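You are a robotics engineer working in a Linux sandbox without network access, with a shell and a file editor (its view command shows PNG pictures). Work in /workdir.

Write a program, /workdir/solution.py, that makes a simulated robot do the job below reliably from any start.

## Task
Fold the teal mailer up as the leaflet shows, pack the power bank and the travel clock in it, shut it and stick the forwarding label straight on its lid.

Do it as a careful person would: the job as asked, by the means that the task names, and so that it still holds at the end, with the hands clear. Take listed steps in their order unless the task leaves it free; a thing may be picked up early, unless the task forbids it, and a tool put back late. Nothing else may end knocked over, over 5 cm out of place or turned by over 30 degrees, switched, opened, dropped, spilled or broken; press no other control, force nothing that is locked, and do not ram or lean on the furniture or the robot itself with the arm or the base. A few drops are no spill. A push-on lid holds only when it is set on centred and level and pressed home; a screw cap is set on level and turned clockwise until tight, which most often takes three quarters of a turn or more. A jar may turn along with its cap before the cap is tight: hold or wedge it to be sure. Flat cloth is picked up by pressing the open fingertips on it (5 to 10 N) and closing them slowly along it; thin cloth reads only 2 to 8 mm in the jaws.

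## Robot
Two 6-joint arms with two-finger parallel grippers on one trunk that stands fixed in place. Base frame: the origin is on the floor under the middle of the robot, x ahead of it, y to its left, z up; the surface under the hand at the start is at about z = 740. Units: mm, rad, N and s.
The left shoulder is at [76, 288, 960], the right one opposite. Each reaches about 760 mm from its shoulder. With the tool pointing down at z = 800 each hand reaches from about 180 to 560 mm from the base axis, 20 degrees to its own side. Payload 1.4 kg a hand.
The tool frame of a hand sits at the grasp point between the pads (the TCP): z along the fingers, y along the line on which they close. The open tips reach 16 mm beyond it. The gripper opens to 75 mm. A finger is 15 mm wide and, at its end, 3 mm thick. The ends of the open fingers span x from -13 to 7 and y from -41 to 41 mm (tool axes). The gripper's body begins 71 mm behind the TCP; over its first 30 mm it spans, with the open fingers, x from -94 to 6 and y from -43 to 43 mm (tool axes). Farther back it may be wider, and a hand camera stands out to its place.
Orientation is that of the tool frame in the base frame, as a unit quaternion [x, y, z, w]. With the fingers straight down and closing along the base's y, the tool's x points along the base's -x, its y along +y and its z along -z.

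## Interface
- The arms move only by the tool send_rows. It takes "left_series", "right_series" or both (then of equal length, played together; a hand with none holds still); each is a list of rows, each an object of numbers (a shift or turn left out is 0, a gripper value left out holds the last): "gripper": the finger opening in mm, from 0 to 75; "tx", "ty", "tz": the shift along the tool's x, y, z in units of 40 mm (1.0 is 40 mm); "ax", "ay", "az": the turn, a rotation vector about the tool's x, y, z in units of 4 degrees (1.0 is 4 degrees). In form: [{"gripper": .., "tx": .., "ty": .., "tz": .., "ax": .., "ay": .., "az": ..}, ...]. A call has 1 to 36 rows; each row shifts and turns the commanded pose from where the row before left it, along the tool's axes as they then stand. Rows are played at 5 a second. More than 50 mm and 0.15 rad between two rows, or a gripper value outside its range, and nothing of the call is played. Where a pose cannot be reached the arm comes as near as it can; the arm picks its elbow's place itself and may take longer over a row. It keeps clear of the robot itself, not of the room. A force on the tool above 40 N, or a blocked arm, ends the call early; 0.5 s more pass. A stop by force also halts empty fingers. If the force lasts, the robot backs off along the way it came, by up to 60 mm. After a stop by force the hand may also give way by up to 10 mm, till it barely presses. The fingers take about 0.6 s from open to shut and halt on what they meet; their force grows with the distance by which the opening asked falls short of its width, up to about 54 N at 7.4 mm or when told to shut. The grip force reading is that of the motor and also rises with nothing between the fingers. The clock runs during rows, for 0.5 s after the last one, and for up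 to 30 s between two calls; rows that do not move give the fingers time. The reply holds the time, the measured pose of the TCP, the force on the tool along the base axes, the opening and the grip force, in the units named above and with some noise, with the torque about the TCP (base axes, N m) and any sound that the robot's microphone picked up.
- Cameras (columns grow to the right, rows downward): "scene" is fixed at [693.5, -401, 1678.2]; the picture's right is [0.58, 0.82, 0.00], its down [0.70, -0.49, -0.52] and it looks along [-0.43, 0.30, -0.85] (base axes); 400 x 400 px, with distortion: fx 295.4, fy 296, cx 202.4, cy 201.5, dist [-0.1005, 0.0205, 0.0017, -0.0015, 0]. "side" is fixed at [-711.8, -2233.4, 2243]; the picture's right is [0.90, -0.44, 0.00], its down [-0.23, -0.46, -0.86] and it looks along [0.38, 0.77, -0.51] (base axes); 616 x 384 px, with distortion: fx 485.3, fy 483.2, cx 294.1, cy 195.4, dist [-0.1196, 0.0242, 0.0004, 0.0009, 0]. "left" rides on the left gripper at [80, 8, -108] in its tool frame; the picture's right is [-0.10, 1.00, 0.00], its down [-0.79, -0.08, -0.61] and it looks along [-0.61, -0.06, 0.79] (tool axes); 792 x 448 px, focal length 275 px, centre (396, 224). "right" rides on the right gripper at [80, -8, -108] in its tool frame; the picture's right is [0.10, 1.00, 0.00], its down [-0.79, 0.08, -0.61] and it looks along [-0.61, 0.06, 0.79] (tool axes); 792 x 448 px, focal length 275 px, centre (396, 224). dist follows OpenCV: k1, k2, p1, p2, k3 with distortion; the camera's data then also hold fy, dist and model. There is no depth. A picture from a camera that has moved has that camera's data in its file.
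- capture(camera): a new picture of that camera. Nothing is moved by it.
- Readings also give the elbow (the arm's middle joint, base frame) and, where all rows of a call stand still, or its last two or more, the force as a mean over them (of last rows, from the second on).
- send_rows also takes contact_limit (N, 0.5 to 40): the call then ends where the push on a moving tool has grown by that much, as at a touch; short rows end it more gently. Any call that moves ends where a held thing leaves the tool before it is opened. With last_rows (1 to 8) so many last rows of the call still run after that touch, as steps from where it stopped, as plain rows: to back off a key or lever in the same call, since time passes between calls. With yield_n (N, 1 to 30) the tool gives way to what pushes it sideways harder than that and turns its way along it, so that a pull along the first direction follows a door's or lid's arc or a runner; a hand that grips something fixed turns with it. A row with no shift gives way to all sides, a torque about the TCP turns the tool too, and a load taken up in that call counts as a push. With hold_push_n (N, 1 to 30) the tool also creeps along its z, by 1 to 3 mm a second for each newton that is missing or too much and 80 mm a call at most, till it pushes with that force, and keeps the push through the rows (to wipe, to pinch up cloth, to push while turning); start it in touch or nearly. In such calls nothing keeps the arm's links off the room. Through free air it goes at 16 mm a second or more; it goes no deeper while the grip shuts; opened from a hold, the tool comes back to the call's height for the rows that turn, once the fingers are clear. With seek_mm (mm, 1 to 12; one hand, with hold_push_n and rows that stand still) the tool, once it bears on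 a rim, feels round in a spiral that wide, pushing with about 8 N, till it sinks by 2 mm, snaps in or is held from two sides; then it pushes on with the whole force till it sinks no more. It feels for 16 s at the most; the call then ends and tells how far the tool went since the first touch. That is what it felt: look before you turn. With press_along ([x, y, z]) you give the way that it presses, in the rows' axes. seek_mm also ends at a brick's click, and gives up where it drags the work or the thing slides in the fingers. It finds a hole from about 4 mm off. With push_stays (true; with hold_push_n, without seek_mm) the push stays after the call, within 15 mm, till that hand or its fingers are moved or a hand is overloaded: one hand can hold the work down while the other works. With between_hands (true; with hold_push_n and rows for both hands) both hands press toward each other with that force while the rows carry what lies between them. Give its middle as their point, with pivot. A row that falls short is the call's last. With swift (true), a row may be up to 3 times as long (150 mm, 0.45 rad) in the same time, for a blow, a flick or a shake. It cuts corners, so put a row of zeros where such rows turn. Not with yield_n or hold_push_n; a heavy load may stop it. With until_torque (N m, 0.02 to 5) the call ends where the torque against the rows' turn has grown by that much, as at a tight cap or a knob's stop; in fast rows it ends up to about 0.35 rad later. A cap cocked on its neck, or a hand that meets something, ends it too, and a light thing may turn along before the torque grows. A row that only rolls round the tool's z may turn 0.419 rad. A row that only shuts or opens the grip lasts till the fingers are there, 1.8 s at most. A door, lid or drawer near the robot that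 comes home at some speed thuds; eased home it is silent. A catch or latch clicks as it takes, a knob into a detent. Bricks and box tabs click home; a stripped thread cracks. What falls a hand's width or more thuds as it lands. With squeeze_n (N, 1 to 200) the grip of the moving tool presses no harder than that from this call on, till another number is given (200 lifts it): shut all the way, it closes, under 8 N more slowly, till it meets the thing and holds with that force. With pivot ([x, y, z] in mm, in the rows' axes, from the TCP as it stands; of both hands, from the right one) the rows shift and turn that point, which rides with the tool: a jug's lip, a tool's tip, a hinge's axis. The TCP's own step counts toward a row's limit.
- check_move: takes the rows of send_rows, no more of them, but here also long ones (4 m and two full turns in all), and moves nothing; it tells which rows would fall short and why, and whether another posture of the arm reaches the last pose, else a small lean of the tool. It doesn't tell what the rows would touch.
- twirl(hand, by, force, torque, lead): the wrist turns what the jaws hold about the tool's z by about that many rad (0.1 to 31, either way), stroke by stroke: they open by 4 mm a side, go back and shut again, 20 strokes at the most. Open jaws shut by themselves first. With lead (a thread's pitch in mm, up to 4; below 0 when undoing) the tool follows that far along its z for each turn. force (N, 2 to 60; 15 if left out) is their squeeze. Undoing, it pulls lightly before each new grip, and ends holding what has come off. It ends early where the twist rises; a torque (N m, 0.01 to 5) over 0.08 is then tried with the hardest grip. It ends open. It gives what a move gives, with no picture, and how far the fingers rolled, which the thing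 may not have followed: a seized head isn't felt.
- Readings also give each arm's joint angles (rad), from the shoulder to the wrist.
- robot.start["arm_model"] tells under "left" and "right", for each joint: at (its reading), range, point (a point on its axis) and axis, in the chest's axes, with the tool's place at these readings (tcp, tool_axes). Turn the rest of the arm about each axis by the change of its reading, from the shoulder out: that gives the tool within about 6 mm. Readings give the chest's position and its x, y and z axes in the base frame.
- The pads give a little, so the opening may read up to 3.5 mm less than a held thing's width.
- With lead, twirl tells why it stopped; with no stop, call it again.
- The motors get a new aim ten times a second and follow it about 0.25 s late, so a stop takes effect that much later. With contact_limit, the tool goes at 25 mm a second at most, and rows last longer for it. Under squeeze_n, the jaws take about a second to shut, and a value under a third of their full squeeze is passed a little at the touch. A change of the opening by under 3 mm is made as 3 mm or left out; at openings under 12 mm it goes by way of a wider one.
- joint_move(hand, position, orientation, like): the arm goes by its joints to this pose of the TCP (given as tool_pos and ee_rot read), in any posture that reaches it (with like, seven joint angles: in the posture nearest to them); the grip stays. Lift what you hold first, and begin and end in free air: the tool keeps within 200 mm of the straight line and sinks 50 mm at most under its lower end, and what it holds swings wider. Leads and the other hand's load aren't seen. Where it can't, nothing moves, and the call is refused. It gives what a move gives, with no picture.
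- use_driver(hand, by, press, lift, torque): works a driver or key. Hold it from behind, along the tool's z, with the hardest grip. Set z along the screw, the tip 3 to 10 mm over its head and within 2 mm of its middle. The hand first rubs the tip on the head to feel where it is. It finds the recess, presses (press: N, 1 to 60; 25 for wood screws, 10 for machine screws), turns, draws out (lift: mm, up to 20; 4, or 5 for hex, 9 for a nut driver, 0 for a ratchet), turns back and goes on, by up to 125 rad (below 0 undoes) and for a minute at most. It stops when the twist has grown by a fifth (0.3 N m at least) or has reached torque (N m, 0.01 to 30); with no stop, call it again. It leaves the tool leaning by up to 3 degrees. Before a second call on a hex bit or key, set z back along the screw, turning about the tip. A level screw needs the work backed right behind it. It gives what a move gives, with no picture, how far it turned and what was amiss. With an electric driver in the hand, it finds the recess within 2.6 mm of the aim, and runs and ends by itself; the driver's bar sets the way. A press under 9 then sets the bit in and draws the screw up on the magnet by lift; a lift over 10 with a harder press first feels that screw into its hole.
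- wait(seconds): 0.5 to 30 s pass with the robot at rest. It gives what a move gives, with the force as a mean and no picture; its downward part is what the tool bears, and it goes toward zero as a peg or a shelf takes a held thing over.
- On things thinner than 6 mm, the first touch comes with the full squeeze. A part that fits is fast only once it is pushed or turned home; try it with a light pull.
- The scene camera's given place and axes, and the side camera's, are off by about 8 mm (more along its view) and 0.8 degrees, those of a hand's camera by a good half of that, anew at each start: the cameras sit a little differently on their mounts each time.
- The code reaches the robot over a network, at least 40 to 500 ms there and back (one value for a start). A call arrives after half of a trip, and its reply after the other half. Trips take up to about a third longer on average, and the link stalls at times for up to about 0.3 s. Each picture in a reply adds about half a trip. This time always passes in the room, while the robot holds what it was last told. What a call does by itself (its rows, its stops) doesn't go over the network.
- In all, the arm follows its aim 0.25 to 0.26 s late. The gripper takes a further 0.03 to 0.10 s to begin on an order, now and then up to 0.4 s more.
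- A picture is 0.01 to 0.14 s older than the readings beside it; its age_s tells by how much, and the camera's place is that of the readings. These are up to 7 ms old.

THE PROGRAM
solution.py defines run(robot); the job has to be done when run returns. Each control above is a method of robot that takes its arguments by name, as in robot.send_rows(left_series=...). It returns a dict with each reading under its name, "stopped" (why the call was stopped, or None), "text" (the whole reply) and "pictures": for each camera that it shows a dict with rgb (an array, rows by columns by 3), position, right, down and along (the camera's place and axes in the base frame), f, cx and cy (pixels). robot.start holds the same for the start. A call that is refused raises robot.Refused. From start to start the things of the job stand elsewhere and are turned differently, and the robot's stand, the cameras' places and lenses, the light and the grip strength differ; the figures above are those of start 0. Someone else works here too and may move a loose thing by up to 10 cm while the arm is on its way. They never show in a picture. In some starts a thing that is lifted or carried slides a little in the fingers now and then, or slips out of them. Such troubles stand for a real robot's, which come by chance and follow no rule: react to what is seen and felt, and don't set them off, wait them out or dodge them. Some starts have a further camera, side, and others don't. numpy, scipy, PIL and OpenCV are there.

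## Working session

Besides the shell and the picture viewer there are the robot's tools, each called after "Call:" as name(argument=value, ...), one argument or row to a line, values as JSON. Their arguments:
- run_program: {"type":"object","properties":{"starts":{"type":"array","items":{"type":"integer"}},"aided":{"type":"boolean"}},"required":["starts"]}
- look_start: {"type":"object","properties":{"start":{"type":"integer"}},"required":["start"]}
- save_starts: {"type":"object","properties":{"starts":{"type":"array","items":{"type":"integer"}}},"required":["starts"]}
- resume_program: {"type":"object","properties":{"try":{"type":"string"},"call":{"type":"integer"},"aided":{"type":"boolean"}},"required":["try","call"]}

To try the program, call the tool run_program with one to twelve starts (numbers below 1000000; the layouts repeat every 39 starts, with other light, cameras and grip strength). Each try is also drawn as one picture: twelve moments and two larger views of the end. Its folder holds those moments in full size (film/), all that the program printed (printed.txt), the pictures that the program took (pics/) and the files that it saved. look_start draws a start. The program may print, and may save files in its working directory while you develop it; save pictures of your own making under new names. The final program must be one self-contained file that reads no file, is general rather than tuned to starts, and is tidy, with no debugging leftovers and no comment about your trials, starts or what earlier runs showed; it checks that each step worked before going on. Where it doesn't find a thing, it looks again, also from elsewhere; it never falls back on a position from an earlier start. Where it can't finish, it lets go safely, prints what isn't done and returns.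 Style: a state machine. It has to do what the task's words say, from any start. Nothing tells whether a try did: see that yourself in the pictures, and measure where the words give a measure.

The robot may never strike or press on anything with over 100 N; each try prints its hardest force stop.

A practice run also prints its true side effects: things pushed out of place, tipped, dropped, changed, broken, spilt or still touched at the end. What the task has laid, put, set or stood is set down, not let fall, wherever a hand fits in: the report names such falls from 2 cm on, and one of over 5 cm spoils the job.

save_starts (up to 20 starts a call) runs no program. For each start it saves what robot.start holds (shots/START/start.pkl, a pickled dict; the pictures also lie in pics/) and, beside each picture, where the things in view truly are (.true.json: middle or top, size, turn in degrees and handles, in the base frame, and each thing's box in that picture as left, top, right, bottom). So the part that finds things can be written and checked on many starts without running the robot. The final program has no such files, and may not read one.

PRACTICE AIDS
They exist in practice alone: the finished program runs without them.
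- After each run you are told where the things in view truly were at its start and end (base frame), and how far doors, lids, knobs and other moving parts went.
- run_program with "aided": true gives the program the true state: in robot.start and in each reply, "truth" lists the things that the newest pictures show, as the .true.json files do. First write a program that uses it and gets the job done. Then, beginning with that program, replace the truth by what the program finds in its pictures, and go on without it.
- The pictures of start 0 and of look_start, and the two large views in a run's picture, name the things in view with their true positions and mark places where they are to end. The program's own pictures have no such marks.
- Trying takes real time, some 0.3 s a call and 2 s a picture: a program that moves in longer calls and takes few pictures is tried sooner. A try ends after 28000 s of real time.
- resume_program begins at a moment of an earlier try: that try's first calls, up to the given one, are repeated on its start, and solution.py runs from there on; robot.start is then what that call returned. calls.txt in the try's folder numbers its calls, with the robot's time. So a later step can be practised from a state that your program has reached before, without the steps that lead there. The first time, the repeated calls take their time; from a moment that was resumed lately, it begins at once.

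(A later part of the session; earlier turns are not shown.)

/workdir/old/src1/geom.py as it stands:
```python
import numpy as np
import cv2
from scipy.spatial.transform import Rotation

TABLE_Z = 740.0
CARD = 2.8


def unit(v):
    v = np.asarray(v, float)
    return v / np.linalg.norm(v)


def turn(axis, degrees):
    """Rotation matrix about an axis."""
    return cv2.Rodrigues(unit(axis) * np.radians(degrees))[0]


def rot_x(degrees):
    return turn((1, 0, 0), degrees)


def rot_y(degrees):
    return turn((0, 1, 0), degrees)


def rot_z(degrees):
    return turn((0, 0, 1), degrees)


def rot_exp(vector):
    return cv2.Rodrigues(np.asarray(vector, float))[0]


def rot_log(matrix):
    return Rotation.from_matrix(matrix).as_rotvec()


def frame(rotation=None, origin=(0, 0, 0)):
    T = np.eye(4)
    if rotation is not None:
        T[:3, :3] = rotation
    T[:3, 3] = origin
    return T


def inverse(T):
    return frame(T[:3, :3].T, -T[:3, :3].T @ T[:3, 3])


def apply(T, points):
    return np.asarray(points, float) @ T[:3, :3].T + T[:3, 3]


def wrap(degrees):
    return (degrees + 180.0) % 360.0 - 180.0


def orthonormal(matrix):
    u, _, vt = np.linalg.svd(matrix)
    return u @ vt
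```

```bash
cd /workdir; ls; wc -l src/*.py exp.py
```

```text
PARTS
brief.sh
build.sh
dry.py
exp.py
last.sh
old
pics
pics.py
runs
shots
solution.py
src
start0
tmp
    54 src/body.py
   258 src/dev.py
    66 src/edges.py
   193 src/estimate.py
   139 src/geom.py
   141 src/kin.py
   105 src/lab.py
    39 src/lab2.py
   144 src/model.py
   158 src/motion.py
   187 src/plan.py
   385 src/strokes.py
   166 exp.py
  2035 total
```

```bash
cd /workdir; cat src/geom.py src/kin.py src/model.py
```

```text
import itertools
import re

import cv2
import numpy as np
from scipy.sparse import csgraph, csr_matrix
from scipy.spatial.transform import Rotation

TABLE_Z = 740.0
CARD = 2.8
HANDS = ('left', 'right')
SIDE = {'left': 1, 'right': -1}
OTHER = {'left': 'right', 'right': 'left'}
X, Y, UP = np.eye(3)


class Setback(Exception):
    """A step did not come out as it should."""


# ---------------------------------------------------------------- frames (4 x 4, singly or stacked)

def unit(v):
    v = np.asarray(v, float)
    return v / np.linalg.norm(v, axis=-1, keepdims=True)


def cross(a, b):
    a, b = np.asarray(a, float), np.asarray(b, float)
    return a[..., [1, 2, 0]] * b[..., [2, 0, 1]] - a[..., [2, 0, 1]] * b[..., [1, 2, 0]]


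def turn(axis, degrees):
    """Rotation matrices about axes."""
    skew = cross(np.eye(3), unit(axis)[..., None, :])
    angle = np.radians(degrees)[..., None, None]
    return np.eye(3) + np.sin(angle) * skew + (1 - np.cos(angle)) * (skew @ skew)


def rot_x(degrees):
    return turn(X, degrees)


def rot_y(degrees):
    return turn(Y, degrees)


def rot_z(degrees):
    return turn(UP, degrees)


def rot_exp(vector):
    return cv2.Rodrigues(np.asarray(vector, float))[0]


def rot_log(matrix):
    return Rotation.from_matrix(matrix).as_rotvec()


def frame(rotation=None, origin=(0, 0, 0)):
    rotation, origin = np.eye(3) if rotation is None else rotation, np.asarray(origin, float)
    T = np.zeros(np.broadcast_shapes(rotation.shape[:-2], origin.shape[:-1]) + (4, 4))
    T[..., :3, :3], T[..., :3, 3], T[..., 3, 3] = rotation, origin, 1
    return T


def rotate(R, vectors):
    return (R @ np.asarray(vectors, float)[..., None])[..., 0]


def inverse(T):
    R = np.swapaxes(T[..., :3, :3], -1, -2)
    return frame(R, -rotate(R, T[..., :3, 3]))


def apply(T, points):
    if T.ndim == 2:
        return np.asarray(points, float) @ T[:3, :3].T + T[:3, 3]
    return rotate(T[..., :3, :3], points) + T[..., :3, 3]


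def placed(R, place, point):
    """The frame with axes R that has its own point at a given place."""
    return frame(R, np.asarray(place, float) - rotate(R, point))


def pointing(along, camera_side):
    """Tool axes with the fingers along one direction and the camera toward another."""
    z = unit(along)
    y = unit(cross(z, camera_side))
    return np.stack(np.broadcast_arrays(cross(y, z), y, z), -1)


def vectors(x, y, z):
    return np.stack(np.broadcast_arrays(x, y, z), -1).astype(float)


def sin(degrees):
    return np.sin(np.radians(degrees))


def cos(degrees):
    return np.cos(np.radians(degrees))


def heading(vector):
    return np.degrees(np.arctan2(vector[..., 1], vector[..., 0]))


def wrap(degrees):
    return (degrees + 180.0) % 360.0 - 180.0


def orthonormal(matrix):
    u, _, vt = np.linalg.svd(matrix)
    return u @ vt


def blend(A, B, t, point=(0, 0, 0)):
    """A frame part way from A to B; the given tool point goes in a straight line."""
    R = A[:3, :3] @ rot_exp(t * rot_log(A[:3, :3].T @ B[:3, :3]))
    return placed(R, (1 - t) * apply(A, point) + t * apply(B, point), point)


def apart(A, B, point=(0, 0, 0)):
    """Distance (mm) and angle (degrees) between two frames."""
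    angle = np.degrees(np.linalg.norm(rot_log(A[:3, :3].T @ B[:3, :3])))
    return np.linalg.norm(apply(A, point) - apply(B, point)), angle


def densify(start, goals, step, angle=5.0, point=(0, 0, 0)):
    """Frames, one a row, that lead from start through the goals."""
    path = []
    for goal in goals:
        distance, twist = apart(start, goal, point)
        count = max(1, int(np.ceil(max(distance / step, twist / angle) - 1e-6)))
        path += [blend(start, goal, (i + 1) / count, point) for i in range(count)]
        start = goal


# ---------------------------------------------------------------- arm kinematics

JOINTS = [0, 1, 3, 4, 5, 6]
DOWN = np.diag([-1.0, 1.0, -1.0])
WRIST = np.array([-43.9, 0.0, -166.0])


class Chain:
    """The nominal chain of one arm, as the motors' readings describe it."""
    SHOULDER, UPPER, FOREARM, CROOK, KNUCKLE = 20.0, 264.0, 244.9, 60.0, 74.1

    def __init__(self, model, chest, side):
        self.side = side
        self.at = np.array(model['at'])[JOINTS]
        self.limits = np.array(model['range'])[JOINTS]
        self.points = apply(chest, np.array(model['point'])[JOINTS])
        self.axes = unit(np.array(model['axis'])[JOINTS] @ chest[:3, :3].T)
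        self.tool = chest @ frame(orthonormal(np.array(model['tool_axes']).T), model['tcp'])
        self.foot = np.r_[self.points[0, :2], self.points[1, 2]]

    def forward(self, q):
        """Tool frame, joint points and joint axes."""
        turns = turn(self.axes, np.degrees(q - self.at))
        R, t = np.eye(3), np.zeros(3)
        points, axes = np.empty((2,) + q.shape + (3,))
        for i in range(6):
            points[..., i, :], axes[..., i, :] = R @ self.points[i] + t, R @ self.axes[i]
            R = R @ turns[..., i, :, :]
            t = points[..., i, :] - R @ self.points[i]
        return frame(R, t) @ self.tool, points, axes

    def guess(self, goal):
        """Joint angles for tool frames in closed form, and how far the arm could still stretch (mm)."""
        x, z = goal[..., :3, 0], goal[..., :3, 2]
        wrist = apply(goal, WRIST) - self.foot
        swing = heading(wrist)
        radial, lateral = vectors(cos(swing), sin(swing), 0), vectors(-sin(swing), cos(swing), 0)
        pitch = np.arctan2((z * radial).sum(-1), z[..., 2]) % (2 * np.pi)
        tilt = np.arcsin(np.clip((z * lateral).sum(-1), -1, 1))
        out = (wrist * radial).sum(-1) - self.SHOULDER - self.KNUCKLE * np.sin(pitch)
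        up = wrist[..., 2] - self.KNUCKLE * np.cos(pitch)
        span, lower = np.hypot(out, up), np.hypot(self.FOREARM, self.CROOK)
        elbow = np.arccos(np.clip((span ** 2 - self.UPPER ** 2 - lower ** 2) / (2 * self.UPPER * lower), -1, 1))
        shoulder = np.arctan2(out, up) - np.arctan2(lower * np.sin(elbow), self.UPPER + lower * np.cos(elbow))
        elbow = elbow + np.arctan2(self.CROOK, self.FOREARM)
        unrolled = np.cos(pitch)[..., None] * radial - np.sin(pitch)[..., None] * UP
        roll = np.arctan2((cross(unrolled, x) * z).sum(-1), (unrolled * x).sum(-1))
        q = [-self.side * np.radians(swing), shoulder, elbow, pitch - shoulder - elbow,
             np.pi / 2 + self.side * tilt, -self.side * roll]
        return np.stack(q, -1), self.UPPER + lower - span

    def refine(self, goal, q):
        """Joint angles for tool frames, from angles that are nearly right."""
        for _ in range(3):
            T, points, axes = self.forward(q)
            twist = cross(np.swapaxes(T[..., :3, :3], -1, -2), np.swapaxes(goal[..., :3, :3], -1, -2)).sum(-2) / 2
            error = np.concatenate([goal[..., :3, 3] - T[..., :3, 3], 200 * twist], -1)
            J = np.concatenate([cross(axes, T[..., None, :3, 3] - points), 200 * axes], -1)
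            q = q + np.linalg.solve(J @ np.swapaxes(J, -1, -2) + 20 * np.eye(6), J @ error[..., None])[..., 0]
        return q


def camera_mount(side):
    """The hand camera's nominal frame in the tool frame; side is +1 for the left hand."""
    axes = [[-0.0975 * side, 0.9952, 0], [-0.7867, -0.077 * side, -0.6125], [-0.6095, -0.06 * side, 0.7905]]
    return frame(orthonormal(np.array(axes).T), [80, 7.9 * side, -107.8])


class ArmModel:
    """Where the tool and its camera truly are, given the motors' angles and the arm's error terms.

    The terms: base shift and tilt (6), joint zeros (6), sag per unit load (6), play (6), camera mount (6).
    """
    SIZE = 30
    MEAN = np.r_[0, 0, -2, 0, -0.5, 0, np.zeros(6), 0, 0.03, 0.21, 0.46, 0.45, 0,
                 -0.17, -0.06, -0.02, 0, -0.08, -0.02, np.zeros(6)]
    SPREAD = np.r_[3, 3, 5, 0.6, 0.6, 0.3, 2.5, 1.5, 1.5, 3, 2, 2, 0.01, 0.05, 0.1, 0.25, 0.25, 0.01,
                   np.full(6, 0.06), 4, 4, 9, 0.5, 0.5, 0.5]
    MASSES = np.triu(np.tile([1.3, 1.0, 0.45, 0.4, 0.7], (6, 1)), -1)
    STIFFNESS = np.array([55, 70, 70, 22, 12, 12.0])
    SHUNNED = np.array([0, 0, 0, 0, 6, 0])

    def __init__(self, chain):
        self.chain = chain
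        self.mount = camera_mount(chain.side)
        self.terms = self.MEAN.copy()

    def load(self, q):
        """Gravity's torque on each joint (N m), from rough link masses."""
        T, points, axes = self.chain.forward(q)
        hand = apply(T, (-40, 0, -100))[..., None, :]
        centres = np.concatenate([(points[..., 1:5, :] + points[..., 2:6, :]) / 2, hand], -2)
        lever = self.MASSES @ centres - self.MASSES.sum(1)[:, None] * points
        return 0.00981 * cross(lever, axes)[..., 2] - (0, 8, 5, 0, 0, 0)

    def base(self, terms):
        return placed(rot_exp(np.radians(terms[3:6])), self.chain.points[0] + terms[:3], self.chain.points[0])

    def bend(self, terms, load, lean):
        return np.radians(terms[6:12] + terms[12:18] * load + terms[18:24] * lean)

    def links(self, q, lean=0.0):
        """The true tool frame, joint points and joint axes."""
        base = self.base(self.terms)
        T, points, axes = self.chain.forward(q + self.bend(self.terms, self.load(q), lean))
        return base @ T, apply(base, points), axes @ base[:3, :3].T

    def true_mount(self, terms):
        return self.mount @ frame(rot_exp(np.radians(terms[27:30])), terms[24:27])

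    def camera(self, terms, q, load, lean):
        """The camera's frame, and its shift and turn (base axes) per unit of each term."""
        base = self.base(terms)
        T, points, axes = self.chain.forward(q + self.bend(terms, load, lean))
        C = base @ T @ self.true_mount(terms)
        points, axes = apply(base, points), axes @ base[:3, :3].T

        def turns(about, through):
            return np.radians(np.r_[cross(about, C[:3, 3] - through).T, about.T])
        joints = turns(axes, points)
        return C, np.c_[np.eye(6, 3), turns(np.eye(3), points[0]), joints, joints * load, joints * lean,
                        np.r_[C[:3, :3], np.zeros((3, 3))], turns(C[:3, :3].T, C[:3, 3])]

    def solve(self, goal, exact=True):
        """Motor angles that bring the tool truly to these frames, and the margin to the arm's limits (degrees)."""
        goal = inverse(self.base(self.terms)) @ goal
        links, stretch = self.chain.guess(goal)
        q = links - self.bend(self.terms, 0.0, 0.0)
        if exact:
            q = self.chain.refine(goal, links) - self.bend(self.terms, self.load(q), 0.0)
        return q, np.minimum(self.spare(q), (stretch - 8) / 2)

    def spare(self, q):
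        return (np.degrees(np.minimum(q - self.chain.limits[:, 0], self.chain.limits[:, 1] - q)) - self.SHUNNED).min(-1)

    def strain(self, q, force, point):
        """How far the soft joints must be urged beyond their angles to bear with a force at a tool point."""
        T, points, axes = self.chain.forward(q)
        return rotate(cross(axes, apply(T, point)[..., None, :] - points), force) / 1000 / self.STIFFNESS


# ---------------------------------------------------------------- the mailer's shape
#
# Box frame: origin in the middle of the floor panel, in the card's middle plane; x along the long side
# (+x is the side named R), +y toward the lid, z up. Outlines are given as they lie in the flat blank.

FLOOR_X, FLOOR_Y = 88.2, 56.5
WALL = 63.0
EAR_X, WING_X = 85.0, 77.0
SIGN = {'R': 1, 'L': -1}
TOP_X, INNER_X, INNER_END = 151.2, 158.2, 217.0
LID_Y, TUCK_Y, TUCK_END, FRONT_END = 119.5, 229.0, 286.0, 117.3


def arc(x, y, radius, start, end, count):
    return [(x + radius * np.cos(a), y + radius * np.sin(a)) for a in np.radians(np.linspace(start, end, count))]


def mirrored(half):
    return half + [(-x, y) for x, y in half[::-1]]


def blank_panels():
    """name: (parent, point on the crease, crease axis, outline)."""
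    panels = {
        'floor': (None, (0, 0), (1, 0), mirrored([(FLOOR_X, -FLOOR_Y), (FLOOR_X, FLOOR_Y)])),
        'front': ('floor', (0, -FLOOR_Y), (-1, 0),
                  mirrored(arc(0, -FRONT_END, 10.5, 67, 0, 3) + [(EAR_X, -FRONT_END), (EAR_X, -FLOOR_Y)])),
        'back': ('floor', (0, FLOOR_Y), (1, 0), mirrored([(EAR_X, FLOOR_Y), (EAR_X, LID_Y)])),
        'lid': ('back', (0, LID_Y), (1, 0), mirrored([(WING_X, LID_Y), (WING_X, TUCK_Y)])),
        'tuck': ('lid', (0, TUCK_Y), (1, 0), mirrored([(72, TUCK_Y)] + arc(50, TUCK_END - 22, 22, 0, 90, 5))),
    }
    ear = [(EAR_X, 59.5), (133, 59.5), (135.6, 62), (135.6, 100.3), (112, 113.9), (EAR_X, 116)]
    wing = [(WING_X, 122.5), (88, 124), (102, 132), (118.5, 149.5), (130, 168), (130, 203), (WING_X, 222)]
    for side, s in (('R', 1), ('L', -1)):
        def sided(points):
            return [(s * x, y) for x, y in points]
        for name, parent, crease, outline in (
                ('front_ear', 'front', EAR_X, [(x, -y) for x, y in ear]),
                ('back_ear', 'back', EAR_X, ear),
                ('wing', 'lid', WING_X, wing),
                ('outer', 'floor', FLOOR_X, [(FLOOR_X, -57), (TOP_X, -57), (TOP_X, 57), (FLOOR_X, 57)]),
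                ('top', 'outer' + side, TOP_X, [(TOP_X, -53.2), (INNER_X, -53.2), (INNER_X, 53.2), (TOP_X, 53.2)]),
                ('inner', 'top' + side, INNER_X, [(INNER_X, -53.2), (INNER_END, -50), (INNER_END, 50), (INNER_X, 53.2)])):
            panels[name + side] = (parent, (s * crease, 0), (0, -s), sided(outline))
    return panels


class Blank:
    """Panels and creases of the mailer. A shape is an array of crease angles in degrees, one a panel."""

    def __init__(self):
        panels = blank_panels()
        self.names = list(panels)
        self.index = {name: i for i, name in enumerate(self.names)}
        self.parent = [self.index.get(p[0], -1) for p in panels.values()]
        self.pivot = np.array([(*p[1], 0) for p in panels.values()], float)
        self.axis = np.array([(*p[2], 0) for p in panels.values()], float)
        self.outlines = [self.anticlockwise(np.array(p[3], float)) for p in panels.values()]
        self.count = len(self.names)
        self.carries = np.eye(self.count, dtype=bool)
        for i in range(1, self.count):
            self.carries[:, i] |= self.carries[:, self.parent[i]]
        self.chart = np.full((960, 960), -1, np.int8)
        for i, outline in enumerate(self.outlines):
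            cv2.fillPoly(self.chart, [np.round(self.to_chart(outline) * 16).astype(np.int32)], i, shift=4)
        self.distances = np.array([self.distance_map(outline) for outline in self.outlines])
        self.sample_edges()

    @staticmethod
    def anticlockwise(outline):
        following = np.roll(outline, -1, 0)
        area = (outline[:, 0] * following[:, 1] - outline[:, 1] * following[:, 0]).sum()
        return outline if area > 0 else outline[::-1]

    @staticmethod
    def distance_map(outline):
        image = np.ones((700, 700), np.uint8)
        cv2.fillPoly(image, [np.round((outline + (350, 280)) * 16).astype(np.int32)], 0, shift=4)
        return cv2.distanceTransform(image, cv2.DIST_L2, 5)

    @staticmethod
    def to_chart(points):
        return (points + (240, 160)) * 2

    def panel_at(self, points):
        """The panel that holds each point of the flat blank, or -1."""
        cell = np.clip(np.round(self.to_chart(points)), 0, 959).astype(int)
        return self.chart[cell[..., 1], cell[..., 0]]

    def sample_edges(self, spacing=4.0):
        points, along, owner = [], [], []
        for i, outline in enumerate(self.outlines):
            for a, b in zip(outline, np.roll(outline, -1, 0)):
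                length = np.linalg.norm(b - a)
                count = int(round(length / spacing)) if length > 7.5 else 0
                for t in (np.arange(count) + 0.5) / max(count, 1):
                    points.append((*(a + (b - a) * t), 0))
                    along.append((*(b - a) / length, 0))
                    owner.append(i)
        self.edge, self.along, self.owner = np.array(points), np.array(along), np.array(owner)
        self.outward = np.c_[self.along[:, 1], -self.along[:, 0], self.along[:, 2]]
        self.neighbour = self.panel_at((self.edge + 0.9 * self.outward)[:, :2])

    def frames(self, shape):
        """For each panel, the transform from flat-blank coordinates to the box frame."""
        out = placed(turn(self.axis, shape), self.pivot, self.pivot)
        out[..., 0, :, :] = np.eye(4)
        for i in range(1, self.count):
            out[..., i, :, :] = out[..., self.parent[i], :, :] @ out[..., i, :, :]
        return out

    def changed(self, shape, **angles):
        """A shape, or a series of them, with some creases at other angles."""
        out = np.tile(shape, np.broadcast_shapes(*map(np.shape, angles.values())) + (1,))
        for name, angle in angles.items():
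            out[..., self.index[name]] = angle
        return out

    def crease(self, name, shape):
        """A panel's crease as a frame: x out along the unfolded panel, z the way it folds."""
        i = self.index[name]
        axes = np.c_[cross(UP, self.axis[i]), -self.axis[i], UP]
        return self.frames(shape)[..., self.parent[i], :, :] @ frame(axes, self.pivot[i])

    def gaps(self, frames, points):
        """Distance from points (.., n, 3) to each panel (.., panel, n)."""
        local = (points[..., None, :, :] - frames[..., None, :3, 3]) @ frames[..., :3, :3]
        cell = np.clip(np.round(local[..., :2] + (350, 280)), 0, 699).astype(int)
        beside = self.distances[np.arange(self.count)[:, None], cell[..., 1], cell[..., 0]]
        return np.hypot(beside, local[..., 2]) - CARD / 2

    def cast(self, frames, eye, targets):
        """Per panel, the fraction of the way from the eye to each target at which it is hit (inf: missed)."""
        R, t = frames[:, :3, :3], frames[:, :3, 3]
        origin = np.einsum('kji,kj->ki', R, eye - t)
        rays = (targets - eye) @ R
        depth = -origin[:, 2:] / np.where(np.abs(rays[..., 2]) < 1e-6, 1e-6, rays[..., 2])
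        hit = self.panel_at(origin[:, None, :2] + depth[..., None] * rays[..., :2])
        return np.where((hit == np.arange(self.count)[:, None]) & (depth > 0), depth, np.inf)


BLANK = Blank()
```

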